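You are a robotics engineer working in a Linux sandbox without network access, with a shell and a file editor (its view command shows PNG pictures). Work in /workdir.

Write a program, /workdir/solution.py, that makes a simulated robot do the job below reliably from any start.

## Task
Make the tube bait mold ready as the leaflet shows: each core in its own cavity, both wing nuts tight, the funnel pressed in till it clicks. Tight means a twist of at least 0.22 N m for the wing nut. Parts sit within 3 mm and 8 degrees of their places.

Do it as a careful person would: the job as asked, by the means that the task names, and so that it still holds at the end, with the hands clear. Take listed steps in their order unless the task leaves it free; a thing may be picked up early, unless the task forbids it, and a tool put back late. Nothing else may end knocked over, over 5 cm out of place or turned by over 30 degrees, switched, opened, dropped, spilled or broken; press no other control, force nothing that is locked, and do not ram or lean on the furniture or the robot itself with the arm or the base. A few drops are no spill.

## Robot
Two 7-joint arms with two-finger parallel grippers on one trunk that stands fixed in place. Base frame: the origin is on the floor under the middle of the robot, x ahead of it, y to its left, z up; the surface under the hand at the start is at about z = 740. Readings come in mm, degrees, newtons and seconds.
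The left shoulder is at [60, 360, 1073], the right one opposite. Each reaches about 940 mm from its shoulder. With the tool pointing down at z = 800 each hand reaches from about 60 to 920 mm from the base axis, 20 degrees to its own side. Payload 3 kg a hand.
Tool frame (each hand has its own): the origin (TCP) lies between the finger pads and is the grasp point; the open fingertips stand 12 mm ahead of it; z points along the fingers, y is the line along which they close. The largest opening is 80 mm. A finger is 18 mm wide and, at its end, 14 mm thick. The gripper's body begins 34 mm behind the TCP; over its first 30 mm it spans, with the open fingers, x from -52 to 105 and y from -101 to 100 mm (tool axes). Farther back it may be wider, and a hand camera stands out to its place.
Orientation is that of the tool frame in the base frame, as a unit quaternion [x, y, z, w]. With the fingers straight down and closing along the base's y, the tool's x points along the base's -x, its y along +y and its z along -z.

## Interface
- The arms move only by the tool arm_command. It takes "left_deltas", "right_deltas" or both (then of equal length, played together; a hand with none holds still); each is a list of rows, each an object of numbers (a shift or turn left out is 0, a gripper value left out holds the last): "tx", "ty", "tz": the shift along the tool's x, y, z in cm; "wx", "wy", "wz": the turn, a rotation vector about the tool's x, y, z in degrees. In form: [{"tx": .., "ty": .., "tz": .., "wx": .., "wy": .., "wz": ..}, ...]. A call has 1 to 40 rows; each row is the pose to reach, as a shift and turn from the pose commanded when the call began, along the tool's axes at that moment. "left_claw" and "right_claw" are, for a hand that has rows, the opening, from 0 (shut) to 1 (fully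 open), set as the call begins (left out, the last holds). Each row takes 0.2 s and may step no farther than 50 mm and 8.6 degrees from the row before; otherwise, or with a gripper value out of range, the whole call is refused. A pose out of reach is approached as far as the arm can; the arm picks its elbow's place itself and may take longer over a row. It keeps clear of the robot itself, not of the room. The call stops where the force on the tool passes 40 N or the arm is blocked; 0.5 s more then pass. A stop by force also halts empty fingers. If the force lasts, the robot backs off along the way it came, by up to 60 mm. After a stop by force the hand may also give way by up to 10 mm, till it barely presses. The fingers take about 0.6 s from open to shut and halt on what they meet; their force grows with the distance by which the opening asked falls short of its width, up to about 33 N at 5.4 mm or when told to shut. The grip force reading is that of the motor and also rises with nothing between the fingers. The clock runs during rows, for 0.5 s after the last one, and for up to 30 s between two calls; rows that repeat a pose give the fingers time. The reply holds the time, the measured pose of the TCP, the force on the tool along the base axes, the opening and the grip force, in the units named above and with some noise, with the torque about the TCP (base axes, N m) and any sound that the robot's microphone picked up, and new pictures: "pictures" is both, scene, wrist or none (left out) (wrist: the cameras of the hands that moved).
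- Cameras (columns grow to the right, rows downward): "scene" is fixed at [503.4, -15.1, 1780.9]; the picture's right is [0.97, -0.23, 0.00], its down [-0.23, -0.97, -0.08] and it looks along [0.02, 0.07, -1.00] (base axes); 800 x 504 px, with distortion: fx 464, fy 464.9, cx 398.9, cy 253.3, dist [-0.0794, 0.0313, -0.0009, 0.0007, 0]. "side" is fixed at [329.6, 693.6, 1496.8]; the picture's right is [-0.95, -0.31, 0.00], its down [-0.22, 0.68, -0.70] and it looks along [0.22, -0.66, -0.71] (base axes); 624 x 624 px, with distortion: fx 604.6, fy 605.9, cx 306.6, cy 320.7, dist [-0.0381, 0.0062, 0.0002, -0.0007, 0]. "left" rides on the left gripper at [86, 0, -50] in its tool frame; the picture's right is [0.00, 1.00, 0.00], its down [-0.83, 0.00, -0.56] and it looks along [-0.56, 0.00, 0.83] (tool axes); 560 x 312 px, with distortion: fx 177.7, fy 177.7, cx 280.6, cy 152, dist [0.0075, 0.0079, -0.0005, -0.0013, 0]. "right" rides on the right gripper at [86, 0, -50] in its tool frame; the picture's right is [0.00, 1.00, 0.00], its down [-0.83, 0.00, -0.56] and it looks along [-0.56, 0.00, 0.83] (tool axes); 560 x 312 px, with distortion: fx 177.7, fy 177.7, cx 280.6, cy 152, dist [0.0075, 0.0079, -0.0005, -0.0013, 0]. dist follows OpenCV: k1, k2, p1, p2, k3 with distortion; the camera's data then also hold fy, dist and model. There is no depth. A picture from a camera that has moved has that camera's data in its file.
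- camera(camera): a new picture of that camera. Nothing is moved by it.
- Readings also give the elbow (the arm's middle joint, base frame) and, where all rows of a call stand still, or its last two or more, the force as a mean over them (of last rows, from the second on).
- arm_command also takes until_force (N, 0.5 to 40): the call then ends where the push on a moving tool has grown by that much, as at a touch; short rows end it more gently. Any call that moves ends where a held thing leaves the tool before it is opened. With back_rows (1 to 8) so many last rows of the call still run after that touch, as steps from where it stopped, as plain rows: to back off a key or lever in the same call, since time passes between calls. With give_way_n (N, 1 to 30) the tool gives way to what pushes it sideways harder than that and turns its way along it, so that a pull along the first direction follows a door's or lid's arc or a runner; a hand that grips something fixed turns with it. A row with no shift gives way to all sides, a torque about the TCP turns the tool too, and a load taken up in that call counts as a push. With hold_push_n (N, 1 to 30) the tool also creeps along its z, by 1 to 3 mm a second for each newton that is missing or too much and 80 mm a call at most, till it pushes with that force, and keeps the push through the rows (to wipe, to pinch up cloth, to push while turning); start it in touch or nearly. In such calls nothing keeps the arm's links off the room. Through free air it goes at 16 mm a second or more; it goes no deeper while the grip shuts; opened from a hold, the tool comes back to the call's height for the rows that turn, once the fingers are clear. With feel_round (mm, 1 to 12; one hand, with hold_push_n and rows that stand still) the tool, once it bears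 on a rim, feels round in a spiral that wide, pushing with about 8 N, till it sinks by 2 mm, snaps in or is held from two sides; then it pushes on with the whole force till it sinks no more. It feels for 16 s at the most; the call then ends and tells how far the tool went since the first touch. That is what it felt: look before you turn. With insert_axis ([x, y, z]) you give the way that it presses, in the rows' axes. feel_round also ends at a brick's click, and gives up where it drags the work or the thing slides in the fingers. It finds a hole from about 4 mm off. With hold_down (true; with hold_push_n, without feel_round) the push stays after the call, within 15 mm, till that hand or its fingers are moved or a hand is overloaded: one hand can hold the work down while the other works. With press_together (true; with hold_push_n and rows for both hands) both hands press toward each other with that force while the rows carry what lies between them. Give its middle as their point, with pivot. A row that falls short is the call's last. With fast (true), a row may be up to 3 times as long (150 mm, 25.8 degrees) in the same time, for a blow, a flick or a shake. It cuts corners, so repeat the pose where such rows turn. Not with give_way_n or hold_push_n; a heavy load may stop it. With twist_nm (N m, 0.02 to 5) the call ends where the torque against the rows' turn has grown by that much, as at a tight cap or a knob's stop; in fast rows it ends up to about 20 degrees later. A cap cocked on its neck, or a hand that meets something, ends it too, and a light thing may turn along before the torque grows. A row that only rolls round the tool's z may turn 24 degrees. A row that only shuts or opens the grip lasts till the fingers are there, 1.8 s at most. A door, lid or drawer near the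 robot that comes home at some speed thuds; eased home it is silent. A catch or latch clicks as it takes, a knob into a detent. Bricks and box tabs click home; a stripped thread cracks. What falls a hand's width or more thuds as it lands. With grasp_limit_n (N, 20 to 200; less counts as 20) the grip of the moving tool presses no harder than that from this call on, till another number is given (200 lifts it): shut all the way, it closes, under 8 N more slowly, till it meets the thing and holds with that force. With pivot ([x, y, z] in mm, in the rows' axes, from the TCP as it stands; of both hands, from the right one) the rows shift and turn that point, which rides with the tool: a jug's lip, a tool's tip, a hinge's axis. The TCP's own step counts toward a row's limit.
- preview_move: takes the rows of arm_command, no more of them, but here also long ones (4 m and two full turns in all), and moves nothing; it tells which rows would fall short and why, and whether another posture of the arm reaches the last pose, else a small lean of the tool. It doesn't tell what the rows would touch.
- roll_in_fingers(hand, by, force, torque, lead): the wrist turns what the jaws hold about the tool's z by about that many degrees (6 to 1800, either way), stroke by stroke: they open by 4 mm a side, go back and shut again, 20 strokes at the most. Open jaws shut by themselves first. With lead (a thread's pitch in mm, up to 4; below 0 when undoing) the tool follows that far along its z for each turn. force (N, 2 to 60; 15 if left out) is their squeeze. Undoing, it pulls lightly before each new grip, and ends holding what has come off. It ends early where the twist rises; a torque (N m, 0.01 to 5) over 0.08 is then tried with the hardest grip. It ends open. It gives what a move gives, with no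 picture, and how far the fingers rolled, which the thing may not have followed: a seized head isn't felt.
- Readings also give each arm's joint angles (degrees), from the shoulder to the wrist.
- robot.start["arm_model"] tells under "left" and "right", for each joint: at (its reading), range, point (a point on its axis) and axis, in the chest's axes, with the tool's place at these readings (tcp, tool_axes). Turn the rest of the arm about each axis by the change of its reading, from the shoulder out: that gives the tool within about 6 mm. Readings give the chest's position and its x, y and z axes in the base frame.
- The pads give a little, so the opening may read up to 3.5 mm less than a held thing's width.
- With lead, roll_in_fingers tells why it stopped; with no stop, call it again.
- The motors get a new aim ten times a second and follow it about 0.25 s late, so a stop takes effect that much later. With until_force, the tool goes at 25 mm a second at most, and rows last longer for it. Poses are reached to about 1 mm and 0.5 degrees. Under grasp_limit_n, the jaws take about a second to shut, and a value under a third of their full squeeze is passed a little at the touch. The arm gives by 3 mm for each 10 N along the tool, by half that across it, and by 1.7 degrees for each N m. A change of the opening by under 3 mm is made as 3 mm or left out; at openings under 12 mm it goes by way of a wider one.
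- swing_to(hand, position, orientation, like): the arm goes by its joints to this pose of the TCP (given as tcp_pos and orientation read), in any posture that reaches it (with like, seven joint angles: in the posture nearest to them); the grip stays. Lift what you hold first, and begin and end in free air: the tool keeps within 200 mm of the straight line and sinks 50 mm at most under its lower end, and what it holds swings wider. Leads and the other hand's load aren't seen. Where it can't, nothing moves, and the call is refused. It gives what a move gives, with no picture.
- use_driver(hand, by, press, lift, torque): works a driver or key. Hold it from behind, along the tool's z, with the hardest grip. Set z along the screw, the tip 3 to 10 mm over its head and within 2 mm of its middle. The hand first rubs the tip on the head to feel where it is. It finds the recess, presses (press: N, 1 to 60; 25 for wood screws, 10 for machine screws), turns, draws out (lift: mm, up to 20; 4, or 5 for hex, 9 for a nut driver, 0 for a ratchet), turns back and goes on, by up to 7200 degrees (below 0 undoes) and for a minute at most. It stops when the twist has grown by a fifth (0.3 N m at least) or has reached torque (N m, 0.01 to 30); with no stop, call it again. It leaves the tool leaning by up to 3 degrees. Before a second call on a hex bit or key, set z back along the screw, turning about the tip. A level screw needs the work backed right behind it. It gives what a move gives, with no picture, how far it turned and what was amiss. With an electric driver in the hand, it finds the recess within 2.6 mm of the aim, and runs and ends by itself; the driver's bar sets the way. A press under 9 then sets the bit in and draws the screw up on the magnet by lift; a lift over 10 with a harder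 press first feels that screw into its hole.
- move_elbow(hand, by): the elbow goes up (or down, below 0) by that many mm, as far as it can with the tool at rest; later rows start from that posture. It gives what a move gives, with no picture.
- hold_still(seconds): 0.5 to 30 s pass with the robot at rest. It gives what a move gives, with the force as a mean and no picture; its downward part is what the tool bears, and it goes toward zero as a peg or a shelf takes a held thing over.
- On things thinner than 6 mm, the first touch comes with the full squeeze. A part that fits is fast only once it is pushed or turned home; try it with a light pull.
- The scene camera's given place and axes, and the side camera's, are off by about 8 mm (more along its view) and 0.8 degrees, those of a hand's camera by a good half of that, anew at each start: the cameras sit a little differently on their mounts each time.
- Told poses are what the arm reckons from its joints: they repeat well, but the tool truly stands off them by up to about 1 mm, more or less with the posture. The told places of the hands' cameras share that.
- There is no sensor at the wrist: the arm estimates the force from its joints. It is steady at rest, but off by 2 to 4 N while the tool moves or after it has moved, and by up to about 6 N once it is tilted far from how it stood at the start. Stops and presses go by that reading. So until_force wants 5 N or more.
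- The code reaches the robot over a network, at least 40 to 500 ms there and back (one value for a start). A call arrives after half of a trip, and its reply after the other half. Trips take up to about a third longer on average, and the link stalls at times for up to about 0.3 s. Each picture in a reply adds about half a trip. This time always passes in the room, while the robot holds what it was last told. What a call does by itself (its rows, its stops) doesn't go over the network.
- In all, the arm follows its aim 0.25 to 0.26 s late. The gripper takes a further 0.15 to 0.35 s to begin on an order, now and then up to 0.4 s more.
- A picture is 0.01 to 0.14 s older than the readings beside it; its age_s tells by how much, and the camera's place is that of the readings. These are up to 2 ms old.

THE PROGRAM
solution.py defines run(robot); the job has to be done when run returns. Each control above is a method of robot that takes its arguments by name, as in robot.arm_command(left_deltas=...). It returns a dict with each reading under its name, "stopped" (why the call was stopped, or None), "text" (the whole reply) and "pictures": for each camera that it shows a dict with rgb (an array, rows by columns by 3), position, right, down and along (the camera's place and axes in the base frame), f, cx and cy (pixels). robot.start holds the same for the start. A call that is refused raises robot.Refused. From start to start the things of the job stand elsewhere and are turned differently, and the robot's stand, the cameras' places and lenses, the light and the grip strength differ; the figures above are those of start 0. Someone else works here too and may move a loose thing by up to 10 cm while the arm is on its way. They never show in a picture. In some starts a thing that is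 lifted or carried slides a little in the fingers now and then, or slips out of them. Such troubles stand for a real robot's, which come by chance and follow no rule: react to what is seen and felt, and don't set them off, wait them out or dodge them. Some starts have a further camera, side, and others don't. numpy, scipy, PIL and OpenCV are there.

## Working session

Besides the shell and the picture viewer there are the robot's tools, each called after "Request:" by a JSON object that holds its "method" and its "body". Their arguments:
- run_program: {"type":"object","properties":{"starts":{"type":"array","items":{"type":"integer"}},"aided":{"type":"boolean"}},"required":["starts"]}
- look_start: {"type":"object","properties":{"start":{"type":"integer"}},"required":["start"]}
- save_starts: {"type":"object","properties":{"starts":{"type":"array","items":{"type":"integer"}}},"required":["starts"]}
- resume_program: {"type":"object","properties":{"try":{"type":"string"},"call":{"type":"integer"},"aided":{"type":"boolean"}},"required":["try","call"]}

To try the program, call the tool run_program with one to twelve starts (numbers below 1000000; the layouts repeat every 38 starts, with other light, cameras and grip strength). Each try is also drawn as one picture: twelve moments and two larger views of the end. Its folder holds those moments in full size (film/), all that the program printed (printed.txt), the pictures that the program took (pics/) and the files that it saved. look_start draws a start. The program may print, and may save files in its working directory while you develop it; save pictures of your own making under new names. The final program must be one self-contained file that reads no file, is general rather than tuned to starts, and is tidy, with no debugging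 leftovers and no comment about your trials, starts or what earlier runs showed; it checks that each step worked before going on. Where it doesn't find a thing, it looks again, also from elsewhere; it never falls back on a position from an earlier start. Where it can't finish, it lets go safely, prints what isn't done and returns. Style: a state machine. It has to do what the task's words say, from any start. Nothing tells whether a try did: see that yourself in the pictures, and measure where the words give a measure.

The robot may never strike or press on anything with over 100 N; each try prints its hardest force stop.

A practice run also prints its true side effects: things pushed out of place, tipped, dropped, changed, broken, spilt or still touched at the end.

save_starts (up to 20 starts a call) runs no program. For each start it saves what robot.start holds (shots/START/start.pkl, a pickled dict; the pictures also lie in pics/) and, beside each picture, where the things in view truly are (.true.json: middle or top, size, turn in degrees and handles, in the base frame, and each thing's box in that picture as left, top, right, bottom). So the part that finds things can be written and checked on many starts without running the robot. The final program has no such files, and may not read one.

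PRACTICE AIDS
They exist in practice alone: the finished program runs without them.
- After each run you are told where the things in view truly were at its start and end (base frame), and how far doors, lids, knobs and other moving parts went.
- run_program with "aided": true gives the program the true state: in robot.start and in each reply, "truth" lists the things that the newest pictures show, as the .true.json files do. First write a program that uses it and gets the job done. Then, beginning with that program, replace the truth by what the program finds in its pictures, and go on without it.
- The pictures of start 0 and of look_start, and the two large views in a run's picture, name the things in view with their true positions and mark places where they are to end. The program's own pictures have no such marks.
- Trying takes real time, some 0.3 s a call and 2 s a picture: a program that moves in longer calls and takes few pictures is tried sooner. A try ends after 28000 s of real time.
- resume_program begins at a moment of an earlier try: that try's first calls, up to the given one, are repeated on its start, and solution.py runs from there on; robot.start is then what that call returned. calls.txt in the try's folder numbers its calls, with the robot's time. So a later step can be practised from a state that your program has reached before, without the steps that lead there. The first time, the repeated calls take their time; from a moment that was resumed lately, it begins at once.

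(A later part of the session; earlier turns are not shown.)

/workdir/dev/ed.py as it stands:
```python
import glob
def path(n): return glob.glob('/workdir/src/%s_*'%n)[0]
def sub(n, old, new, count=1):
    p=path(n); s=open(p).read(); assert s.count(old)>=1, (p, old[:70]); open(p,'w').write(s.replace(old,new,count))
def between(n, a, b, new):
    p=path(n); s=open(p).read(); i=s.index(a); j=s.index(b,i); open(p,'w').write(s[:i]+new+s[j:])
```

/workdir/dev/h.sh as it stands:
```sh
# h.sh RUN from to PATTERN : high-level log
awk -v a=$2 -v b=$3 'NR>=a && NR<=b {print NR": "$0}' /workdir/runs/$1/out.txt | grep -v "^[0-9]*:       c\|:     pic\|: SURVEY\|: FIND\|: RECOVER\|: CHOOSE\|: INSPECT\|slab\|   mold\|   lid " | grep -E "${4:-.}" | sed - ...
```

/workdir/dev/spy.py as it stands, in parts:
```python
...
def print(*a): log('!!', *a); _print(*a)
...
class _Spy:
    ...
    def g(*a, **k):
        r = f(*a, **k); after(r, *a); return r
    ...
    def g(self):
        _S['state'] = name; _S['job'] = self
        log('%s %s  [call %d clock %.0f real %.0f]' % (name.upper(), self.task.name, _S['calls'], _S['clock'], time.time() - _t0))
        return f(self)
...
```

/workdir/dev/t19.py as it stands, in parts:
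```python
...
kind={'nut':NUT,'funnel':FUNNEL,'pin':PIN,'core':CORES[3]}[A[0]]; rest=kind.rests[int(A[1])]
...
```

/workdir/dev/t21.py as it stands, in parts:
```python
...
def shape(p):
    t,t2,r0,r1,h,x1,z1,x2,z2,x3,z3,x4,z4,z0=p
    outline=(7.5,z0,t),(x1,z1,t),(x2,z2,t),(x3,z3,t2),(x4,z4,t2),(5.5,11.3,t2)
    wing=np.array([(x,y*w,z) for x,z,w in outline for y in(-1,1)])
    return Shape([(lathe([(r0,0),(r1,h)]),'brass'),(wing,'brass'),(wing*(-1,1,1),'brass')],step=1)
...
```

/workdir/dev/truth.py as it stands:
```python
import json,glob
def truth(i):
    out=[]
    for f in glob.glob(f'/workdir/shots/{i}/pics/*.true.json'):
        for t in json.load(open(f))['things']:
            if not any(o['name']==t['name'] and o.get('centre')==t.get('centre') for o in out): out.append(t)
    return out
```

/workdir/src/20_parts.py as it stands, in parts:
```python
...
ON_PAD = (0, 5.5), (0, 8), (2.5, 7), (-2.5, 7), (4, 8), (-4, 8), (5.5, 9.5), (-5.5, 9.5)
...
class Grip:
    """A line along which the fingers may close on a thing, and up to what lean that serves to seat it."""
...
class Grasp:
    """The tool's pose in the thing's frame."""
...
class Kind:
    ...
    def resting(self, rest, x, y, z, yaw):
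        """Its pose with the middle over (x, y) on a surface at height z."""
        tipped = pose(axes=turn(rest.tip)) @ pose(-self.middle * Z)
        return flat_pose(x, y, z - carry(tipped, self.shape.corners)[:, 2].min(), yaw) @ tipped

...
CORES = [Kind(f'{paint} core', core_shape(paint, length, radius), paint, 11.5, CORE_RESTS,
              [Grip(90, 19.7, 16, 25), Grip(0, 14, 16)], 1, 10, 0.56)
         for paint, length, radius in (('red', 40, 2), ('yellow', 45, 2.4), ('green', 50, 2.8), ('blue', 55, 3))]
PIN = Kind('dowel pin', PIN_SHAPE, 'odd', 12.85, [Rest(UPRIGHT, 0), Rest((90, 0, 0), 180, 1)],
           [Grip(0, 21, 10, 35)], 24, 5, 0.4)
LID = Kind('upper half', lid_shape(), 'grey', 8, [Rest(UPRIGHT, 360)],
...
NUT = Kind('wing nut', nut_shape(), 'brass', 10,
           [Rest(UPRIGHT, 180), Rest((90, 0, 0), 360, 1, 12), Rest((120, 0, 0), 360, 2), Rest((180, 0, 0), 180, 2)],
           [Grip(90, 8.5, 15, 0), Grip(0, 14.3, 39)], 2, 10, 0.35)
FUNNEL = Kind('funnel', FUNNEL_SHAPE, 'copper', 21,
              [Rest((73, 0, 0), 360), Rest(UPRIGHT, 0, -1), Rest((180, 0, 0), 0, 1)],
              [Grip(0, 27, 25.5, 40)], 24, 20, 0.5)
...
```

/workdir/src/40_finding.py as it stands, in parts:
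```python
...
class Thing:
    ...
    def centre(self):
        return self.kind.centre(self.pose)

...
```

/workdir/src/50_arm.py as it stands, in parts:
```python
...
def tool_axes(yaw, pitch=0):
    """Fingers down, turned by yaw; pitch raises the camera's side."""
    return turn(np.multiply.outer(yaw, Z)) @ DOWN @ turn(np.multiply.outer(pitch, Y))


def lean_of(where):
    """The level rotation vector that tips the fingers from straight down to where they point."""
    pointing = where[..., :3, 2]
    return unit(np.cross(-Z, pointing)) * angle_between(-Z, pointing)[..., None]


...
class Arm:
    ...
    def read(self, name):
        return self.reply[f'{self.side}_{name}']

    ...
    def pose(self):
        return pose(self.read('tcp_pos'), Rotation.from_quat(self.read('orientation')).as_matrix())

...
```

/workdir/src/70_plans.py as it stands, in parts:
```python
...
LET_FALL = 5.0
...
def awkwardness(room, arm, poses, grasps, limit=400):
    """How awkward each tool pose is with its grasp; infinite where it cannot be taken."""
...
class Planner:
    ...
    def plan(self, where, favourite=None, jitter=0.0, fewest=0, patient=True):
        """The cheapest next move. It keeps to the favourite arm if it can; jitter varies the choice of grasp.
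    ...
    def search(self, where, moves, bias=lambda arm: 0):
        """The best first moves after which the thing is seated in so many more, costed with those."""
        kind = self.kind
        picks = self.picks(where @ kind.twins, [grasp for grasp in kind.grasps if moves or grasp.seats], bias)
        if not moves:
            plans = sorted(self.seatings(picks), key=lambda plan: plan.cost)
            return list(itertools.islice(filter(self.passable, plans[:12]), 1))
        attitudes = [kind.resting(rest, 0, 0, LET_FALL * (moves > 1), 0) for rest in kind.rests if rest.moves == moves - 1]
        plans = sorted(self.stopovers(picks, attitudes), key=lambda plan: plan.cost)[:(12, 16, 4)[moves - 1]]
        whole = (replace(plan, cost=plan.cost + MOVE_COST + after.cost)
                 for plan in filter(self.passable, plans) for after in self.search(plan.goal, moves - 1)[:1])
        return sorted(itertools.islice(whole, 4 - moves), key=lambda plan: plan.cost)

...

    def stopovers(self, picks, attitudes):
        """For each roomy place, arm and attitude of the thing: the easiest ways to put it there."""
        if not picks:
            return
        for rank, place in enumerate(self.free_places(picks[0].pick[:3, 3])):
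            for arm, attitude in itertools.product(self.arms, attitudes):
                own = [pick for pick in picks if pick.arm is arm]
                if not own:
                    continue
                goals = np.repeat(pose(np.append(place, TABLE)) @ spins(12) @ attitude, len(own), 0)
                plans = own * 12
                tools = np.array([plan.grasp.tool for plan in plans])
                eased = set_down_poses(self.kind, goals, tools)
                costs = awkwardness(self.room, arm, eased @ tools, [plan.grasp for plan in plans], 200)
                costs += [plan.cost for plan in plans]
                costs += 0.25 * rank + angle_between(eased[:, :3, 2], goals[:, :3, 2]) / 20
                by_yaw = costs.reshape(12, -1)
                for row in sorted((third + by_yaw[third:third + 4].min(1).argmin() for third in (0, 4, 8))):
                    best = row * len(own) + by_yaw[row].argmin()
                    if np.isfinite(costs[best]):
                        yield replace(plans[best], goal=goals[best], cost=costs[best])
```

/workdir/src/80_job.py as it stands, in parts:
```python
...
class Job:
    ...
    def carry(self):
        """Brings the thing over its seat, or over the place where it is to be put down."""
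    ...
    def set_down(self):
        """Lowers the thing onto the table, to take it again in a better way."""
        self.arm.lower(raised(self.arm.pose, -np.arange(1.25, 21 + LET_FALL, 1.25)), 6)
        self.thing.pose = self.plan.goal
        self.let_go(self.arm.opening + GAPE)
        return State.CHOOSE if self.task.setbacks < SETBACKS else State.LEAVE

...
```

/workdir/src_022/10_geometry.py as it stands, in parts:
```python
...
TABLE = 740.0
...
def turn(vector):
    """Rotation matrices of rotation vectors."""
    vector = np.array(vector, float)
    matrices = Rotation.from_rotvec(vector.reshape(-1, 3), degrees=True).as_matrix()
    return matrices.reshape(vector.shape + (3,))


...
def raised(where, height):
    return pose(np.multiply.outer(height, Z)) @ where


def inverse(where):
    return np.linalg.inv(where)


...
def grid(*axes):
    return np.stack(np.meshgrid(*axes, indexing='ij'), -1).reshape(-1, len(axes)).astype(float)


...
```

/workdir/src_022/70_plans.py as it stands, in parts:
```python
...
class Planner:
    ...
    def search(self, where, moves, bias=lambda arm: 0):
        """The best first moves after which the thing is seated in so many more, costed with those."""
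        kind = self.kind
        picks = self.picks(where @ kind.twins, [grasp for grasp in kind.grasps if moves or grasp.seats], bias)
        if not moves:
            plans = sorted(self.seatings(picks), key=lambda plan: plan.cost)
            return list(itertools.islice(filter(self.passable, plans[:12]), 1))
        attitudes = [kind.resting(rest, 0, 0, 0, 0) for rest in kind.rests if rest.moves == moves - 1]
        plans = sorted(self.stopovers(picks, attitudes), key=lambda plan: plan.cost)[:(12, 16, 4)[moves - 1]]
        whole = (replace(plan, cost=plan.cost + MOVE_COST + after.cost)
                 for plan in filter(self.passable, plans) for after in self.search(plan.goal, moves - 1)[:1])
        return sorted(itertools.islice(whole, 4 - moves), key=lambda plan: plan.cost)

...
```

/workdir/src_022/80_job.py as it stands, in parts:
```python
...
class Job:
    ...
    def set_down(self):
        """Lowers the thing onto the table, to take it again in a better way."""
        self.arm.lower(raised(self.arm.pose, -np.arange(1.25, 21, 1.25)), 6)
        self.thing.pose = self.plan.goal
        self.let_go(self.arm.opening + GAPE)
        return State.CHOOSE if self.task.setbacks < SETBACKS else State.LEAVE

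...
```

```bash
cd /workdir; cp -r src src_024; cat > /tmp/e1.py <<'EOF'
exec(open('/workdir/dev/ed.py').read())
sub(70,"""        attitudes = [kind.resting(rest, 0, 0, LET_FALL * (moves > 1), 0) for rest in kind.rests if rest.moves == moves - 1]
        plans = sorted(self.stopovers(picks, attitudes), key=lambda plan: plan.cost)[:(12, 16, 4)[moves - 1]]
""","""        attitudes = [kind.resting(rest, 0, 0, 0, 0) for rest in kind.rests if rest.moves == moves - 1]
        plans = sorted(self.stopovers(picks, attitudes, LET_FALL * (moves > 1)), key=lambda plan: plan.cost)
        plans = plans[:(12, 16, 4)[moves - 1]]
""")
sub(70,'''    def stopovers(self, picks, attitudes):
        """For each roomy place, arm and attitude of the thing: the easiest ways to put it there."""''','''    def stopovers(self, picks, attitudes, fall=0):
        """For each roomy place, arm and attitude of the thing: the easiest ways to put it there, or let it fall so far."""''')
sub(70,"costs = awkwardness(self.room, arm, eased @ tools, [plan.grasp for plan in plans], 200)","costs = awkwardness(self.room, arm, raised(eased @ tools, fall), [plan.grasp for plan in plans], 200)")
sub(80,"np.arange(1.25, 21 + LET_FALL, 1.25)","np.arange(1.25, 21, 1.25)")
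sub(20,"[Grip(0, 21, 10, 35)], 24, 5, 0.4)","[Grip(0, 21, 10, 35)], 24, 8, 0.4)")
EOF
python3 /tmp/e1.py; (python3 dev/t19.py pin 1 0 1 2 3 4 5 6 7 > /tmp/a.txt 2>&1 &  python3 dev/t19.py core 1 0 1 2 3 12 > /tmp/b.txt 2>&1; wait); cat /tmp/a.txt /tmp/b.txt
```

```text
0 r8.2[w10 0>0]l6.2l0.1 r5.8[w10 45>45]l0.1 l6.4[w10 30>60]l0.2 26s
2 l6.5[w10 30>60]l0.2 r6.0[w10 45>45]l0.1 r8.2[w10 0>0]l5.9l0.1 25s
3 r6.0[w10 45>45]r0.1 l5.8[w10 45>45]r0.1 r6.8[w10 30>60]r0.0 26s
4 r13.5L[w27 36>36]r6.3l0.1 r6.0[w10 30>60]l0.1 l5.7[w10 45>45]l0.1 18s
5 l7.0[w10 30>60]r0.3 r5.8[w10 30>60]l0.1 l6.0L[w27 12>12]l6.1l0.2 22s
6 l8.4[w10 0>0]l6.0l0.2 l6.2[w10 30>60]l0.1 l5.7[w10 50>40]r0.1 21s
7 r5.9[w10 45>45]r0.0 l5.8[w10 30>60]l0.0 l5.6[w10 45>45]l0.1 23s
0 r6.4[w16 10>10]r5.2l0.1 r6.3[w16 5>5]r4.9l0.3 l7.7[w16 5>5]r6.0l0.2 9s
2 r8.5[w16 15>15]l5.1r0.1 l6.5[w16 5>5]l4.7l0.1 l7.8[w16 10>10]l5.0l0.1 9s
3 l8.8[w16 5>5]l7.6r0.1 r7.2[w16 5>5]l5.3l0.3 l8.9[w16 30>30]l4.8l0.1 10s
12 l4.5[w16 50>40]l0.2 r5.6[w16 50>40]r0.0 r5.3[w16 50>40]r0.1 9s
```

```bash
cd /workdir; (python3 dev/t11.py $(seq 0 2 37) > /tmp/a.txt 2>&1 &  python3 dev/t11.py $(seq 1 2 37) > /tmp/b.txt 2>&1; wait); cat /tmp/a.txt /tmp/b.txt | sort -n | sed -e 's/\(red\|yel\|gre\|blu\|dow\|upp\|fun\):[lr][0-3]\.[0-9] //g'
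```

```text
0 win:r3.1L(9s)r4.5(4s)l0.0 win:r5.9(7s)r4.4l0.0 fun:r2.9r1.3 30s
2 win:l5.9(7s)l4.4l0.0 win:l4.5l0.0 16s
3 blu:l1.5r0.0 win:l4.5r0.0 win:r5.9(6s)r4.4r0.0 17s
4 gre:l2.4l0.0 win:l4.5l0.0 win:l6.0(9s)l4.5(5s)r0.0 fun:r5.9r1.3 20s
5 win:l4.7l0.0 win:r4.5l0.0 8s
6 win:r4.6l0.0 win:r6.0(9s)l4.5(4s)r0.0 fun:r2.8r1.3 20s
7 win:r5.9(6s)l4.4(4s)l0.0 win:r4.4l0.0 16s
8 win:l4.6l0.0 win:r4.4l0.0 fun:r3.2l1.3 10s
9 red:l1.8r0.0 win:r8.7(4s)r4.4r0.0 win:r4.5r0.0 fun:r5.9L(4s)r1.4 17s
10 dow:r1.5l0.0 win:l2.8L(5s)r4.5l0.0 win:r4.4l0.0 fun:r2.9r1.3 18s
11 yel:l2.8l0.0 win:r4.7l0.0 win:l4.5r0.0 fun:r5.0L(4s)l2.8l1.3 18s
12 win:r4.6r0.0 win:l4.9l0.0 8s
13 yel:l2.1l0.0 win:l4.7l0.0 win:r6.0(6s)r4.4r0.0 fun:r4.7l1.3 17s
14 win:r4.5l0.0 win:r3.7L(8s)r4.4l0.0 15s
15 win:l3.1L(9s)l4.4l0.0 win:r5.9(5s)r4.4r0.0 fun:l5.6l1.3 21s
16 win:r5.5l0.0 win:r5.5r0.0 6s
17 win:r7.1(4s)r4.4r0.0 win:l2.6L(9s)r4.7r0.0 fun:r7.1r1.3 21s
18 yel:l1.7l0.0 win:l4.6l0.0 win:r4.8l0.0 fun:r2.8r1.3 7s
19 dow:r1.6l0.1 win:l5.9l4.4l0.0 win:l4.9r0.4 10s
20 blu:l3.3r0.0 win:NONE(878,-27) win:r6.0(4s)r4.4r0.0 fun:r4.6L(4s)r1.3 16s
21 yel:l1.6l0.0 win:r4.6l0.0 win:l5.9(5s)l4.4l0.0 fun:r2.9l1.3 15s
23 red:l1.7l0.0 win:r7.3r4.4l0.0 win:r4.5r0.0 fun:r3.9l1.3 14s
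24 yel:l1.6l0.0 win:l4.4r0.0 win:l4.4l0.0 fun:r5.2r1.3 10s
25 gre:r2.1l0.0 win:r4.4r0.0 win:l4.6l0.0 fun:r2.8r1.3 11s
26 win:r5.9(7s)l4.4(4s)l0.0 win:r4.8L(4s)l4.5r0.0 22s
27 win:l5.9(8s)r4.4l0.0 win:r5.9(7s)r4.4l0.0 23s
28 win:l5.9(7s)r4.4(4s)l0.0 win:r4.7l0.0 15s
29 gre:l1.5l0.0 win:l5.9(8s)l4.5(4s)l0.0 win:r4.4r0.0 21s
30 win:l5.7l0.0 win:r4.4(4s)l0.0 9s
31 red:r2.5l0.0 win:l4.5l0.0 win:r9.6l4.5l0.0 15s
32 win:r4.4l0.0 win:l4.5(4s)r0.0 9s
33 win:l4.4r0.0 win:l4.4(5s)l0.0 fun:r3.0(10s)l1.3 19s
34 win:l5.6r0.0 win:r6.3(6s)l4.5(4s)r0.0 15s
35 win:r4.4l0.0 win:r2.2L(8s)l4.4l0.0 16s
37 win:r4.5l0.0 win:l6.1(7s)r4.6l0.0 16s
```

```bash
cd /workdir; cat > /tmp/loose.py <<'EOF'
import glob,re
for f in sorted(glob.glob('/workdir/runs/02*/out.txt')):
    L=open(f).read().split('\n')
    for i,l in enumerate(L):
        if l.startswith('PICK'):
            pl=[k for k in range(i,0,-1) if L[k].startswith('   plan')][0]
            if 'loose' in L[pl]:
                ag=[k for k in range(i,0,-1) if L[k].startswith('   again')][0]
                nxt=[k for k in range(i+1,len(L)) if re.match(r'[A-Z]',L[k]) or L[k].startswith('!!')][:4]
                w=re.search(r' w ([\d.]+) ',L[nxt[0]-1])
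                ag2=[k for k in range(i,len(L)) if L[k].startswith('   again')][:1]
                sq=lambda s: re.sub(r' +',' ',s)
                print(f.split('/')[-2], sq(L[ag])[7:60], '|', sq(L[pl]).split('loose')[1], 'got', w and w.group(1), [L[k].split(' ')[0] if not L[k].startswith('!!') else L[k][-30:] for k in nxt][:2], sq(L[ag2[0]])[7:60] if ag2 else '')
EOF
python3 /tmp/loose.py | cut -c1-260
```

```text
020_start1 wing nut q0.77 [634.1 4.7 748.1] yaw 35 tilt 90 | off |  w 32 pick [633.5 2. 753.6] lean [-0. -0.] [-0. -0.] got 16.1 ['CARRY', 'SET_DOWN'] wing nut q1.00 [595.4 123.7 747.8] yaw 15 tilt 90 | o
020_start4 blue core q0.88 [615. -10.7 751.6] yaw 16 tilt 180 |  |  w 19 pick [609.6 10.7 758.5] lean [ 0. -0.] [ 0. -0.] got 15.4 ['CARRY', 'SET_DOWN'] blue core q1.02 [585.5 171.5 751.7] yaw -120 tilt 0 |
021_start11 funnel q1.11 [821.3 -42.5 752. ] yaw 129 tilt 75 | of |  w 34 pick [820.3 -38.8 759.4] lean [ -0. -12.] [ -0. -12.] got 25.2 ['CARRY', 'SET_DOWN'] funnel q1.01 [583.6 164.4 750.4] yaw 102 tilt 73 | of
021_start12 yellow core q0.80 [677.1 161.3 751. ] yaw 145 tilt 18 |  w 17 pick [669.2 150.3 756.2] lean [-10.4 6. ] [-10.4 6. ] got 16.0 ['CARRY', 'SET_DOWN'] yellow core q0.96 [507.6 282.6 750.9] yaw -30 tilt 0 
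021_start12 blue core q0.87 [598.9 -32.7 776.6] yaw -47 tilt 90 | |  w 25 pick [579.3 -33.9 782.1] lean [ 0. -0.] [0. 0.] got 22.4 ['CARRY', 'SET_DOWN'] blue core q1.10 [ 545.4 -143.7 747.4] yaw -31 tilt 90
021_start13 red core q0.84 [541.2 160.9 752. ] yaw 177 tilt 180 | |  w 16 pick [540.6 149.9 757.2] lean [-12. 0.] [ -0. -12.] got 15.8 ['CARRY', 'SET_DOWN'] red core q1.06 [528.7 148.5 752.1] yaw 92 tilt 0 | of
021_start13 yellow core q0.73 [519.5 146.7 752. ] yaw -119 tilt 1 |  w 16 pick [532.4 139.7 757.3] lean [-0. -0.] [ 0. -0.] got 15.5 ['CARRY', 'SET_DOWN'] yellow core q0.01 [533.8 130.6 751.4] yaw -136 tilt 0
021_start13 blue core q0.87 [671.9 282.6 751.8] yaw 32 tilt 180 | |  w 16 pick [661.4 299.2 757.2] lean [-0. -0.] [-0. -0.] got 15.5 ['CARRY', 'SET_DOWN'] blue core q1.00 [579.1 205.1 752. ] yaw -151 tilt 0 |
021_start13 blue core q0.99 [588.1 -40.3 768.9] yaw 39 tilt 90 |  |  w 27 pick [587.1 -40.3 760.2] lean [ -0. -36.] [ 0. 36.] got 25.4 ['CARRY', 'SET_DOWN'] blue core q0.99 [571.2 208.9 768.5] yaw -135 tilt 90 
021_start14 yellow core q0.81 [605.2 100.6 777.9] yaw 71 tilt 90  |  w 23 pick [597.2 85.4 784.9] lean [-0. -0.] [-0. -0.] got 22.3 ['CARRY', 'SET_DOWN'] yellow core q1.00 [506.2 253.1 747.1] yaw -87 tilt 90
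021_start15 green core q0.85 [683.5 37.8 777. ] yaw 7 tilt 90 | o |  w 27 pick [680.5 29.3 785. ] lean [-0. 0.] [-0. 0.] got 4.4 ['CARRY', 'SET_DOWN'] green core q1.00 [540.7 123.9 748.1] yaw 9 tilt 90 | 
021_start15 dowel pin q0.50 [739. 48.6 745. ] yaw 165 tilt 90 | o |  w 27 pick [743. 48.6 753. ] lean [0. 0.] [0. 0.] got 25.2 ['CARRY', 'SET_DOWN'] dowel pin q0.55 [550.4 169.6 744.9] yaw 166 tilt 90 |
021_start17 yellow core q0.78 [582. 109.1 751.5] yaw -117 tilt 18 |  w 16 pick [595. 102.5 756.8] lean [-0. 0.] [-0. 0.] got 15.2 ['CARRY', 'SET_DOWN'] yellow core q0.88 [517.4 147.5 751.6] yaw 59 tilt 0 |
021_start9 blue core q0.45 [699.4 -69. 779.5] yaw 103 tilt 180 | |  w 42 pick [690. -77.3 784.7] lean [11.6 -3.1] [ 3.1 -11.6] got None [': it is no longer where it was', 'RECOVER'] blue core q0.44 [703.1 -73.7 779.6] yaw 88 tilt 180 |
021_start9 blue core q0.44 [703.1 -73.7 779.6] yaw 88 tilt 180 | |  w 38 pick [691.5 -69.8 784.8] lean [10.4 6. ] [ -0. -12.] got 26.4 ['CARRY', 'SET_DOWN'] blue core q1.03 [608. 126.5 747.6] yaw -126 tilt 90 |
022_start18 blue core q0.99 [737. 63.3 751.2] yaw 161 tilt 180 |  |  w 15 pick [730.9 45.8 756.4] lean [-11.3 3.9] [-11.3 3.9] got 16.0 ['CARRY', 'SET_DOWN'] blue core q0.92 [677.2 268.4 751.2] yaw 162 tilt 180 
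022_start18 blue core q0.92 [677.2 268.4 751.2] yaw 162 tilt 180  |  w 15 pick [671.1 249.8 756.5] lean [-0. 0.] [-0. 0.] got 16.0 ['CARRY', 'SET_DOWN'] blue core q1.04 [676.6 268.7 751. ] yaw -18 tilt 0 | 
022_start18 dowel pin q0.55 [613.1 -63.7 774.5] yaw 90 tilt 90 |  |  w 14 pick [624.8 -61. 785. ] lean [-0. 0.] [-0. 0.] got 0.0 [' not get hold of it as planned', 'RECOVER'] dowel pin q0.48 [ 644.2 -125.2 744.7] yaw 45 tilt 90 
022_start18 dowel pin q0.51 [ 644.7 -124.9 744.8] yaw 44 tilt 90  |  w 18 pick [ 649.1 -139.6 755.5] lean [11.6 2.9] [11.6 2.9] got None [': it is no longer where it was', 'RECOVER'] dowel pin q0.39 [851.7 164.4 744.5] yaw 1 tilt 90 | o
022_start21 yellow core q1.06 [757.1 -17.6 747.6] yaw -157 tilt 9 |  w 35 pick [765.5 -11.2 755.4] lean [ 0.3 -12. ] [-0.3 12. ] got 25.5 ['CARRY', 'SET_DOWN'] yellow core q1.05 [522.3 243.7 747.6] yaw 56 tilt 90 
022_start21 blue core q1.00 [488.8 165.8 746.8] yaw -91 tilt 163  |  w 16 pick [508.8 165.1 757.6] lean [ 0.4 12. ] [ -0.4 -12. ] got 16.1 ['CARRY', 'SET_DOWN'] blue core q1.12 [528.8 230.3 746.1] yaw 88 tilt 162 |
022_start21 blue core q1.12 [528.8 230.3 746.1] yaw 88 tilt 162 | |  w 16 pick [510.1 230.7 757.4] lean [-0. -0.] [-0. -0.] got 16.1 ['CARRY', '!! blue core: it has slipped'] blue core q0.98 [523.4 251.2 747.5] yaw 117 tilt 90 |
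022_start21 wing nut q0.73 [ 579. -129.6 750.6] yaw 32 tilt 0 | o |  w 18 pick [ 574.9 -133.6 756.6] lean [ 0. -0.] [-0. -0.] got 14.3 ['CARRY', 'econd wing nut: it has slipped'] wing nut q0.71 [ 572.5 -135.9 750.4] yaw 44 tilt 0 | 
022_start22 dowel pin q0.49 [ 787.3 -301.5 744.9] yaw 1 tilt 90 | |  w 26 pick [ 780.3 -301.6 752.9] lean [-0. -0.] [-0. -0.] got 0.0 [' not get hold of it as planned', 'RECOVER'] dowel pin q0.34 [ 785.6 -308. 762. ] yaw -0 tilt 90 |
022_start23 dowel pin q0.47 [ 592.8 -338. 744.9] yaw 174 tilt 90  |  w 27 pick [ 601.2 -336.6 754.4] lean [-0. -0.] [-0. -0.] got 0.0 [' not get hold of it as planned', 'RECOVER'] dowel pin q0.69 [ 503.2 -471.8 748.9] yaw 9 tilt 34 |
022_start23 wing nut q0.88 [ 755.8 -111.7 747.6] yaw 38 tilt 91 | |  w 31 pick [ 758.1 -113.7 754.6] lean [ 0. -0.] [ 0. -0.] got 14.0 ['CARRY', 'SET_DOWN'] wing nut q0.99 [ 544.8 -240.2 750.7] yaw 42 tilt 91 |
022_start23 funnel q0.81 [ 577.6 -199.2 757. ] yaw 0 tilt 180 [29 |  w 26 pick [ 577.6 -199.2 758.5] lean [ 0. -0.] [-0. 0.] got 25.0 ['CARRY', '!! funnel: it has slipped'] funnel q1.13 [ 525.3 -216.1 752.9] yaw 112 tilt 75 | 
022_start24 wing nut q0.90 [602.4 142.4 747.4] yaw 126 tilt 91 |  |  w 20 pick [594.7 155.2 755.6] lean [-22.4 -8.6] [-8.6 22.4] got 12.8 ['CARRY', 'SET_DOWN'] wing nut q1.05 [497.6 226. 750.7] yaw 64 tilt 88 | of
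022_start24 wing nut q0.84 [ 565.3 -221.8 752.9] yaw -118 tilt 17 |  w 15 pick [ 565.4 -221.8 759.4] lean [0. 0.] [0. 0.] got 14.8 ['CARRY', 'SET_DOWN'] wing nut q0.80 [ 529.1 -190.7 750.1] yaw -117 tilt 18
022_start24 wing nut q0.80 [ 529.1 -190.7 750.1] yaw -117 tilt 18 |  w 15 pick [ 529.2 -190.8 756.6] lean [0. 0.] [-0. 0.] got 14.8 ['CARRY', 'SET_DOWN'] wing nut q0.87 [ 520.6 -179.7 749.3] yaw -92 tilt 178
022_start24 wing nut q0.87 [ 520.6 -179.7 749.3] yaw -92 tilt 178 |  w 15 pick [ 520.4 -179.7 755.8] lean [-0. -0.] [-0. -0.] got 14.8 ['CARRY', 'SET_DOWN'] wing nut q0.87 [ 520. -179.9 749.9] yaw -97 tilt 177 
022_start24 wing nut q0.87 [ 520. -179.9 749.9] yaw -97 tilt 177  |  w 15 pick [ 519.5 -179.9 756.4] lean [-0. -0.] [-0. -0.] got 15.2 ['CARRY', 'SET_DOWN'] wing nut q0.79 [ 520.6 -179.3 750. ] yaw -100 tilt 17
022_start24 wing nut q0.79 [ 520.6 -179.3 750. ] yaw -100 tilt 17 |  w 15 pick [ 520.2 -179.4 756.5] lean [-0. -0.] [-0. -0.] got 14.5 ['CARRY', 'SET_DOWN'] wing nut q0.87 [ 529.4 -181. 749.3] yaw -107 tilt 179
022_start24 wing nut q0.87 [ 529.4 -181. 749.3] yaw -107 tilt 179 |  w 15 pick [ 529.3 -180.9 755.8] lean [-0. 0.] [-0. 0.] got 15.4 ['CARRY', 'SET_DOWN'] wing nut q0.85 [ 530.8 -190.5 749.4] yaw -105 tilt 17
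022_start24 wing nut q0.85 [ 530.8 -190.5 749.4] yaw -105 tilt 17 |  w 15 pick [ 530.8 -190.5 755.9] lean [-0. 0.] [-0. 0.] got 15.5 ['CARRY', 'SET_DOWN'] wing nut q0.79 [ 529.3 -190.1 749.6] yaw -103 tilt 18
022_start24 wing nut q0.79 [ 529.3 -190.1 749.6] yaw -103 tilt 18 |  w 15 pick [ 529.4 -190.1 756.1] lean [-0. 0.] [-0. 0.] got 16.0 ['CARRY', 'SET_DOWN'] wing nut q0.71 [ 527.7 -190.4 751.8] yaw 93 tilt 165 
022_start24 wing nut q0.71 [ 527.7 -190.4 751.8] yaw 93 tilt 165  |  w 17 pick [ 529.2 -190. 758.3] lean [-0. 0.] [-0. 0.] got 15.4 ['CARRY', 'SET_DOWN'] wing nut q0.75 [ 521.1 -190.8 750.6] yaw 101 tilt 171
022_start24 wing nut q0.75 [ 521.1 -190.8 750.6] yaw 101 tilt 171 |  w 16 pick [ 522. -190.4 757.1] lean [ 0. -0.] [ 0. -0.] got 15.1 ['CARRY', 'SET_DOWN'] wing nut q0.90 [ 530.6 -179.9 749.7] yaw 102 tilt 179
022_start24 wing nut q0.90 [ 530.6 -179.9 749.7] yaw 102 tilt 179 |  w 15 pick [ 530.5 -180. 756.2] lean [0. 0.] [0. 0.] got 15.4 ['CARRY', 'SET_DOWN'] wing nut q0.83 [ 530.8 -180.7 749.3] yaw 131 tilt 180
022_start24 wing nut q0.83 [ 530.8 -180.7 749.3] yaw 131 tilt 180 |  w 15 pick [ 530.8 -180.7 755.8] lean [0. 0.] [0. 0.] got 15.1 ['CARRY', 'SET_DOWN'] wing nut q0.87 [ 529.9 -180.1 749.6] yaw 135 tilt 180
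022_start24 wing nut q0.87 [ 529.9 -180.1 749.6] yaw 135 tilt 180 |  w 15 pick [ 529.9 -180.1 756.1] lean [0. 0.] [0. 0.] got 15.2 ['CARRY', 'SET_DOWN'] wing nut q0.82 [ 530.5 -180.2 750.1] yaw 161 tilt 179
022_start24 wing nut q0.82 [ 530.5 -180.2 750.1] yaw 161 tilt 179 |  w 15 pick [ 530.5 -180.3 756.6] lean [-0. 0.] [-0. 0.] got None ['n and is no nearer to its seat', 'RECOVER'] wing nut q0.77 [ 530.4 -180. 753. ] yaw -20 tilt 178 
022_start24 wing nut q0.77 [ 530.4 -180. 753. ] yaw -20 tilt 178  |  w 15 pick [ 530.4 -179.7 759.5] lean [ 0. -0.] [0. 0.] got None ['n and is no nearer to its seat', 'RECOVER'] wing nut q0.82 [ 530.5 -180.2 753.3] yaw -19 tilt 177
022_start24 wing nut q0.82 [ 530.5 -180.2 753.3] yaw -19 tilt 177 |  w 15 pick [ 530.5 -179.7 759.8] lean [ 0. -0.] [0. 0.] got None ['n and is no nearer to its seat', 'RECOVER'] wing nut q0.85 [ 530.5 -180.5 749.6] yaw -19 tilt 179
022_start24 wing nut q0.85 [ 530.5 -180.5 749.6] yaw -19 tilt 179 |  w 15 pick [ 530.4 -180.6 756.1] lean [0. 0.] [-0. -0.] got None ['n and is no nearer to its seat', 'RECOVER'] wing nut q0.82 [ 530.6 -179.7 753. ] yaw -17 tilt 179
022_start24 wing nut q0.82 [ 530.6 -179.7 753. ] yaw -17 tilt 179 |  w 15 pick [ 528.5 -178.3 761. ] lean [0. 0.] [-0. -0.] got None ['n and is no nearer to its seat', 'RECOVER'] 
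022_start25 blue core q0.84 [584.9 239.5 751.2] yaw 162 tilt 180  |  w 15 pick [578.8 220.8 756.5] lean [-0. -0.] [-0. -0.] got 15.9 ['CARRY', 'SET_DOWN'] blue core q0.99 [575.7 258. 751.2] yaw -17 tilt 0 | o
023_start31 wing nut q1.03 [669.7 106. 747.4] yaw 100 tilt 120 |  |  w 31 pick [671.5 104.9 753.4] lean [ 0. -0.] [-0. -0.] got 16.5 ['CARRY', 'first wing nut: it has slipped'] wing nut q0.98 [677.9 114.5 748.2] yaw 62 tilt 90 | o
023_start31 wing nut q0.98 [677.9 114.5 748.2] yaw 62 tilt 90 | o |  w 22 pick [677.8 114.6 753.7] lean [0. 0.] [-0. 0.] got 17.2 ['CARRY', 'SET_DOWN'] wing nut q0.93 [521. 191.9 748.2] yaw 154 tilt 90 | o
023_start33 wing nut q1.02 [ 484.7 -139.8 744.6] yaw -93 tilt 121 |  w 24 pick [ 486.2 -139.9 753.1] lean [0. 0.] [0. 0.] got 17.4 ['CARRY', 'SET_DOWN'] wing nut q1.04 [ 488.1 -140.6 744.4] yaw -92 tilt 120
023_start33 wing nut q1.04 [ 488.1 -140.6 744.4] yaw -92 tilt 120 |  w 24 pick [ 489.6 -140.7 752.9] lean [0. 0.] [0. 0.] got 17.4 ['CARRY', 'SET_DOWN'] wing nut q0.84 [ 477.6 -128.8 747. ] yaw -90 tilt 120
024_start1 wing nut q0.93 [633.3 4.9 747.8] yaw 35 tilt 90 | off |  w 22 pick [631.3 3.5 754.8] lean [-0. 0.] [-0. -0.] got 16.0 ['CARRY', 'SET_DOWN'] wing nut q1.11 [ 570.5 -146.7 747.8] yaw 150 tilt 90 
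024_start15 wing nut q1.04 [589.1 -47.6 747.7] yaw 33 tilt 90 | o |  w 31 pick [588.7 -49.9 753.2] lean [ 0. -0.] [ 0. -0.] got 15.6 ['CARRY', 'SET_DOWN'] wing nut q0.87 [536.1 -43. 747.8] yaw 38 tilt 89 | of
024_start20 wing nut q1.03 [879.2 -26. 747.6] yaw 129 tilt 90 | o |  w 36 pick [868.8 -24.6 758.6] lean [ 5.8 -35.5] [ 22.8 -27.9] got 0.0 [' not get hold of it as planned', 'RECOVER'] wing nut q1.01 [899.1 -11.3 747.1] yaw -137 tilt 120 
024_start20 wing nut q1.06 [ 806.3 -455.8 747.8] yaw 158 tilt 90  |  w 38 pick [ 804.6 -454.4 754.8] lean [-0. -0.] [-0. -0.] got 32.8 ['CARRY', 'SET_DOWN'] wing nut q1.10 [595.7 86. 748.2] yaw -157 tilt 88 | o
024_start20 wing nut q0.95 [685.6 131.7 750.5] yaw 13 tilt 0 | of |  w 37 pick [684.9 129.3 756.5] lean [0. 0.] [-0. 0.] got 14.2 ['CARRY', 'SET_DOWN'] wing nut q0.94 [591.1 79.9 750.6] yaw 142 tilt 0 | of
024_start35 wing nut q1.04 [740.8 -49.1 747.6] yaw -55 tilt 90 |  |  w 22 pick [740.9 -49.1 753.1] lean [ 0. -0.] [ 0. -0.] got 15.5 ['CARRY', 'SET_DOWN'] wing nut q1.07 [569.4 146.1 747.9] yaw -54 tilt 89 | 
024_start36 wing nut q1.06 [681.2 99.4 748.1] yaw -41 tilt 89 | o |  w 22 pick [681.2 99.4 753.6] lean [-0. -0.] [-0. 0.] got 17.0 ['CARRY', 'SET_DOWN'] wing nut q1.04 [637.6 160.3 747.9] yaw -100 tilt 90 |
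```

```bash
cd /workdir; cat > /tmp/e2.py <<'EOF'
exec(open('/workdir/dev/ed.py').read())
between(20,"    @cached_property\n    def grasps(self):","UPRIGHT = (0, 0, 0)",'''    @cached_property
    def grasps(self):
        """Every grasp by one of its grips that meets it nowhere else."""
        found, sides = [], (1,) if self.symmetry % 2 == 0 else (1, -1)
        for grip, side, lean, (x, z) in itertools.product(self.grips, sides, range(-175, 181, 5), ON_PAD):
            closing = side * turn(grip.heading * Z)[:, 0]
            pointing = turn(lean * closing) @ -Z
            axes = np.column_stack([np.cross(closing, pointing), closing, pointing])
            tool = pose(grip.height * Z - axes @ (x, 0, z), axes)
            px, py, pz = carry(inverse(tool), self.shape.points).T
            if not np.any((np.abs(px) < 10.5) & (np.abs(py) > grip.width / 2 + 1) & (pz < 13.3) | (pz < -31)):
                cost = ((z - ON_PAD[0][1]) / 4) ** 2
                seats = abs(lean) <= grip.seats_up_to and (not cost or abs(lean) > 30)
                found.append(Grasp(tool, grip.width, grip.cost + cost, seats))
        return found

    def loose_grasps(self, where):
        """Grasps from all round. They only serve to shift the thing, as it may turn in the closing fingers.

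        Those cost least in which the pads meet it well inside their edges, at places that face each other.
        """
        found, middle, points = [], self.centre(where), carry(where, self.shape.points)
        levels = np.unique(np.maximum(middle[2] - (11, 8, 5, 2), points[:, 2].min() + 1.2))
        aside, level = grid(range(-15, 16, 3), levels - middle[2]).T
        for yaw, pitch in grid(range(0, 360, 10), range(-48, 49, 12)):
            axes = tool_axes(yaw, pitch)
            tips = np.outer(aside, turn(yaw * Z)[:, 0]) + np.outer(level + 9 * abs(math.sin(math.radians(pitch))), Z)
            origins, local = tips @ axes - 12 * Z, (points - middle) @ axes
            inset = np.minimum(9 - np.abs(local[:, 0] - origins[:, [0]]), 12 - local[:, 2] + origins[:, [2]])
            for origin, inside, near in zip(origins, inset > 1.5, inset > -1.5):
                if inside.sum() < 10 or local[:, 2].min() - origin[2] < -31:
                    continue
                met, low, high = local[inside], local[near, 1].min(), local[near, 1].max()
                ends = np.array([met[side * met[:, 1] > np.max(side * met[:, 1]) - 0.8].mean(0) for side in (-1, 1)])
                span = ends[1, 1] - ends[0, 1]
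                skew = np.linalg.norm((ends[1] - ends[0])[::2]) / max(span, 1)
                cost = (span / 25 + 5 * skew + max(high - low - span - 1, 0) / 3 + np.linalg.norm(ends.mean(0)[::2]) / 10
                        + np.linalg.norm(np.clip(ends - origin, (-9, 0, 5), (9, 0, 12)) - 5 * Z, axis=1).max() / 8)
                if 7 < span and high - low < 50 and cost < 6:
                    tool = inverse(where) @ pose(middle + axes @ (origin + (low + high) / 2 * Y), axes)
                    found.append(Grasp(tool, 2 * round((high - low) / 2), cost, loose=True))
        return found


''')
EOF
python3 /tmp/e2.py; cat > dev/t26.py <<'EOF'
import sys; A=sys.argv[1:]; __name__='x'
exec(open('/workdir/dev/t11.py').read())
for kind,r in ((NUT,1),(NUT,2),(PIN,1),(FUNNEL,0),(CORES[3],4)):
    w=kind.resting(kind.rests[r],600,0,TABLE,0); t0=time.time(); G=kind.loose_grasps(w); print(kind.name,r,len(kind.shape.points),len(G),'%.1fs'%(time.time()-t0))
    T=np.array([w@g.tool for g in G]); C=np.array([g.cost for g in G]); lean=np.linalg.norm(lean_of(T),axis=1).round(); cl=np.round(np.degrees(np.arctan2(T[:,1,1],T[:,0,1])))%180
    for l in (0,36):
        out=[]
        for c in range(0,180,10):
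            k=np.flatnonzero((lean==l)&(cl==c))
            out.append('%.1f/%d'%(C[k].min(),G[k[C[k].argmin()]].width) if len(k) else '-')
        print('  ',l,' '.join(out))
EOF
python3 dev/t26.py
```

```text
wing nut 1 660 8690 0.8s
   0 2.2/40 2.7/40 2.8/38 2.4/36 2.3/34 3.0/32 3.6/30 3.7/26 3.9/24 3.7/20 3.9/24 3.7/26 3.6/30 3.0/32 2.3/34 2.4/36 2.8/38 2.7/40
   36 2.4/40 2.8/40 3.2/38 2.6/36 2.4/34 2.7/14 3.3/16 3.6/16 4.3/24 1.7/14 4.3/24 3.6/16 3.3/16 2.7/14 2.4/34 2.6/36 3.2/38 2.8/40
wing nut 2 660 6978 0.8s
   0 2.4/40 2.9/40 3.1/38 3.2/36 3.3/32 3.4/32 3.5/20 2.7/20 3.7/22 4.5/22 3.7/22 2.7/20 3.5/20 3.4/32 3.3/32 3.2/36 3.1/38 2.9/40
   36 2.4/40 3.2/40 3.5/38 3.5/36 3.4/22 2.5/20 2.6/20 3.1/18 3.4/18 3.8/18 3.4/18 3.1/18 2.6/20 2.5/20 3.4/22 3.5/36 3.5/38 3.2/40
dowel pin 1 600 4868 0.5s
   0 0.8/10 2.6/10 2.9/12 2.6/12 3.3/16 3.0/18 2.7/26 1.8/26 1.8/26 1.4/26 1.8/26 1.8/26 2.7/26 3.0/18 3.3/16 2.6/12 2.9/12 2.6/10
   36 1.3/10 2.5/12 2.8/12 3.5/14 3.4/14 3.9/16 3.3/26 2.4/26 2.1/26 1.9/26 2.1/26 2.4/26 3.3/26 3.9/16 3.4/14 3.5/14 2.8/12 2.5/12
funnel 0 720 10096 1.1s
   0 2.0/26 2.3/26 2.5/28 2.8/28 2.5/30 2.1/32 3.3/32 2.5/38 2.9/38 3.0/38 2.9/38 2.5/38 3.3/32 2.1/32 2.5/30 2.8/28 2.5/28 2.3/26
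   36 1.9/26 2.3/26 2.4/28 2.5/28 2.5/30 2.0/32 3.0/32 2.9/38 3.3/38 4.1/36 3.3/38 2.9/38 3.0/32 2.0/32 2.5/30 2.5/28 2.4/28 2.3/26
blue core 4 860 6450 1.0s
   0 1.5/16 3.0/16 4.0/20 2.8/22 2.0/24 2.5/22 4.0/28 4.4/18 3.0/16 2.3/16 3.0/16 4.4/18 4.0/28 2.5/22 2.0/24 2.8/22 4.0/20 3.0/16
   36 1.4/16 2.6/16 3.6/18 3.0/22 2.3/22 2.5/22 3.7/22 3.6/18 3.3/16 2.5/16 3.3/16 3.6/18 3.7/22 2.5/22 2.3/22 3.0/22 3.6/18 2.6/16
```

```bash
cd /workdir; sh dev/h.sh 024_start20 1 400 "leaflet|cal |found|!!|EXPLORE" 150 | head -30; cat dev/runlib.py
```

```text
1: EXPLORE red core
25: leaflet leaflet q0.30 [ 757.5 -256.4 872. ] yaw -106 tilt 0 [0, 1, 2, 3, 4, 5]
26: !! red core: the leaflet is not in sight
34: EXPLORE red core
56: leaflet leaflet q0.26 [ 759.6 -256. 872. ] yaw -106 tilt 0 [6, 7, 8, 9, 10, 11]
57: !! red core: the leaflet is not in sight
63: EXPLORE red core
85: leaflet leaflet q1.08 [1050. 58.5 871.9] yaw -82 tilt 0 [12, 13, 14, 15, 16, 17]
172: cal left [720.3 -71.2 740. ] -90.07 [ 3.9 2.1 -2.2 -0.3 -0.6 -0.2]
173: cal right [720. -69.4 740. ] -89.99 [-1.2 2.5 3.1 0.3 -0.2 -0.1]
178: found upper half q0.93 [ 678.3 -376.4 763. ] yaw -119 tilt 0 | off [ 0.3 0.6 -0. ] yaw -119 tilt 0 [21, 23, 19]
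179: found red core q0.86 [561.8 182.9 751.3] yaw -47 tilt 0 | off [ 0.8 -2.1 0.3] yaw -47 tilt 0 [29, 27, 26]
180: found yellow core q0.71 [543.3 -22.4 751.9] yaw -117 tilt 0 | off [ 0.3 -1.4 0.9] yaw -112 tilt 0 [34, 22, 36]
181: found green core q0.94 [ 612.2 -169.4 751.1] yaw -150 tilt 0 | off [-0.8 -1.4 0.1] yaw -145 tilt 0 [33, 38, 39]
182: found blue core q0.91 [852.4 61. 750.9] yaw -153 tilt 0 | off [ 0.4 -0. -0.1] yaw -155 tilt 0 [35, 39, 33]
183: found funnel q0.92 [ 844.7 -126. 749.5] yaw 136 tilt 73 | off [ 0.7 -1. -1.5] yaw -133 tilt 73 [40, 36, 34]
184: found wing nut q1.08 [ 806.6 -455.8 747.6] yaw 159 tilt 90 | off [ 0.6 0.2 -0.4] yaw 158 tilt 90 [24, 23, 20]
185: found wing nut q0.83 [878.2 -27.3 747.7] yaw 126 tilt 90 | off [-0.8 -0.3 -0.3] yaw 130 tilt 90 [34, 36, 38]
186: found pin q1.08 [ 527.5 -231.7 752.7] yaw -0 tilt 0 | off [ 0.5 1.3 -0.3] yaw 15 tilt 0 [21, 22, 19]
187: found pin q1.03 [ 781.7 -226. 752.7] yaw -0 tilt 0 | off [-0.3 1. -0.3] yaw 73 tilt 0 [25, 37, 24]
211: !! first wing nut: the fingers did not get hold of it as planned
283: found upper half q0.95 [ 678. -376.3 763.1] yaw -119 tilt 0 | off [0. 0.7 0.1] yaw -119 tilt 0 [47, 45, 46]
284: found red core q0.82 [561.7 183.2 751.2] yaw -47 tilt 0 | off [ 0.7 -1.8 0.2] yaw -47 tilt 0 [53, 55, 52]
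285: found yellow core q0.75 [542.9 -20.9 751.6] yaw -114 tilt 0 | off [-0.1 0.1 0.6] yaw -112 tilt 0 [52, 60, 53]
286: found green core q0.86 [ 612.1 -167.7 751.2] yaw -147 tilt 0 | off [-0.9 0.3 0.2] yaw -145 tilt 0 [61, 48, 52]
287: found blue core q0.90 [853.1 60.7 751.6] yaw -151 tilt 0 | off [ 1.1 -0.3 0.6] yaw -155 tilt 0 [57, 60, 51]
288: found funnel q1.02 [ 844.4 -124.2 750. ] yaw 137 tilt 73 | off [ 0.4 0.8 -1. ] yaw -133 tilt 73 [60, 59, 51]
289: found wing nut q1.10 [ 806.5 -456. 747.7] yaw 159 tilt 90 | off [ 0.5 0. -0.3] yaw 158 tilt 90 [49, 50, 47]
290: found wing nut q0.97 [898.1 -11.9 747.2] yaw -138 tilt 120 | off [-0.9 -0.9 0.2] yaw -137 tilt 120 [60, 59, 51]
291: found pin q1.08 [ 527.4 -231.9 752.9] yaw -0 tilt 0 | off [ 0.4 1.1 -0.1] yaw 15 tilt 0 [45, 52, 61]
exec(open('/workdir/dev/lib.py').read())
KINDS={k.name:k for k in CORES+[PIN,LID,NUT,FUNNEL,MOLD,CLOSED_MOLD,RACK,LEAFLET]}
def load_run(path):
    import os
    fs=sorted((f for f in glob.glob(path+'/pics/*.png') if '/000_' not in f),key=lambda f:int(os.path.basename(f).split('_')[0]))
    V={};F=[];f=open(path+'/pics.pkl','rb')
    while True:
        try: e=pickle.load(f)
        except Exception: break
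        if 'fit' in e: F.append(e); continue
        p=dict(e['pic']); p['rgb']=cv2.imread(fs[e['n']])[...,::-1].copy() if p['rgb'] is None else cv2.imdecode(p['rgb'],1)
        c=Camera.__new__(Camera); c.told_mount=e['told']; c.mount_error=e['err']; c.table_tint=e['tint']
        v=View(p,c,e['tool'],e['opening']); v.truth=e['truth']; v.e=e; v.n=e['n']; V[e['n']]=v
    last={}
    for v in V.values(): last[v.e['side']]=v.camera
    for v in V.values(): v.camera=last[v.e['side']]
    return V,F
def crop(v,point,r=30,sc=5,items=()):
    im=draw(v,items,sc,crop=False) if items else cv2.resize(v.picture['rgb'],None,fx=sc,fy=sc,interpolation=cv2.INTER_CUBIC)
    p=np.round(v.project(np.array(point,float))).astype(int); im=np.pad(im,((r*sc,r*sc),(r*sc,r*sc),(0,0)))
    p=np.clip(p,0,(559,311)); return im[p[1]*sc:(p[1]+2*r)*sc,p[0]*sc:(p[0]+2*r)*sc]
def tile(ims,cols,name='a'):
    h=max(i.shape[0] for i in ims); w=max(i.shape[1] for i in ims); rows=-(-len(ims)//cols)
    S=np.zeros((rows*h,cols*w,3),np.uint8)
    for k,i in enumerate(ims): S[k//cols*h:k//cols*h+i.shape[0],k%cols*w:k%cols*w+i.shape[1]]=i
    cv2.imwrite('/workdir/view/%s.png'%name,S[...,::-1])
def surveys(V,F):
    """lists of views that each FIND used"""
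    out=[];cur=[];prev=None
    for n in sorted(V):
        s=V[n].e['state']
        if s in('survey','calibrate'):
            cur.append(V[n])
        elif cur: out.append(cur);cur=[]
    if cur: out.append(cur)
    return out
def fit_things(F,upto,names):
    T={}
    for e in F:
        if max(e['views'] or [0])>upto: break
        if e['kind'] in names and e['fit'] in('leaflet','slab','judge'): T[e['kind']]=Thing(KINDS[e['kind']],e['pose'],e['q'])
    return T
```

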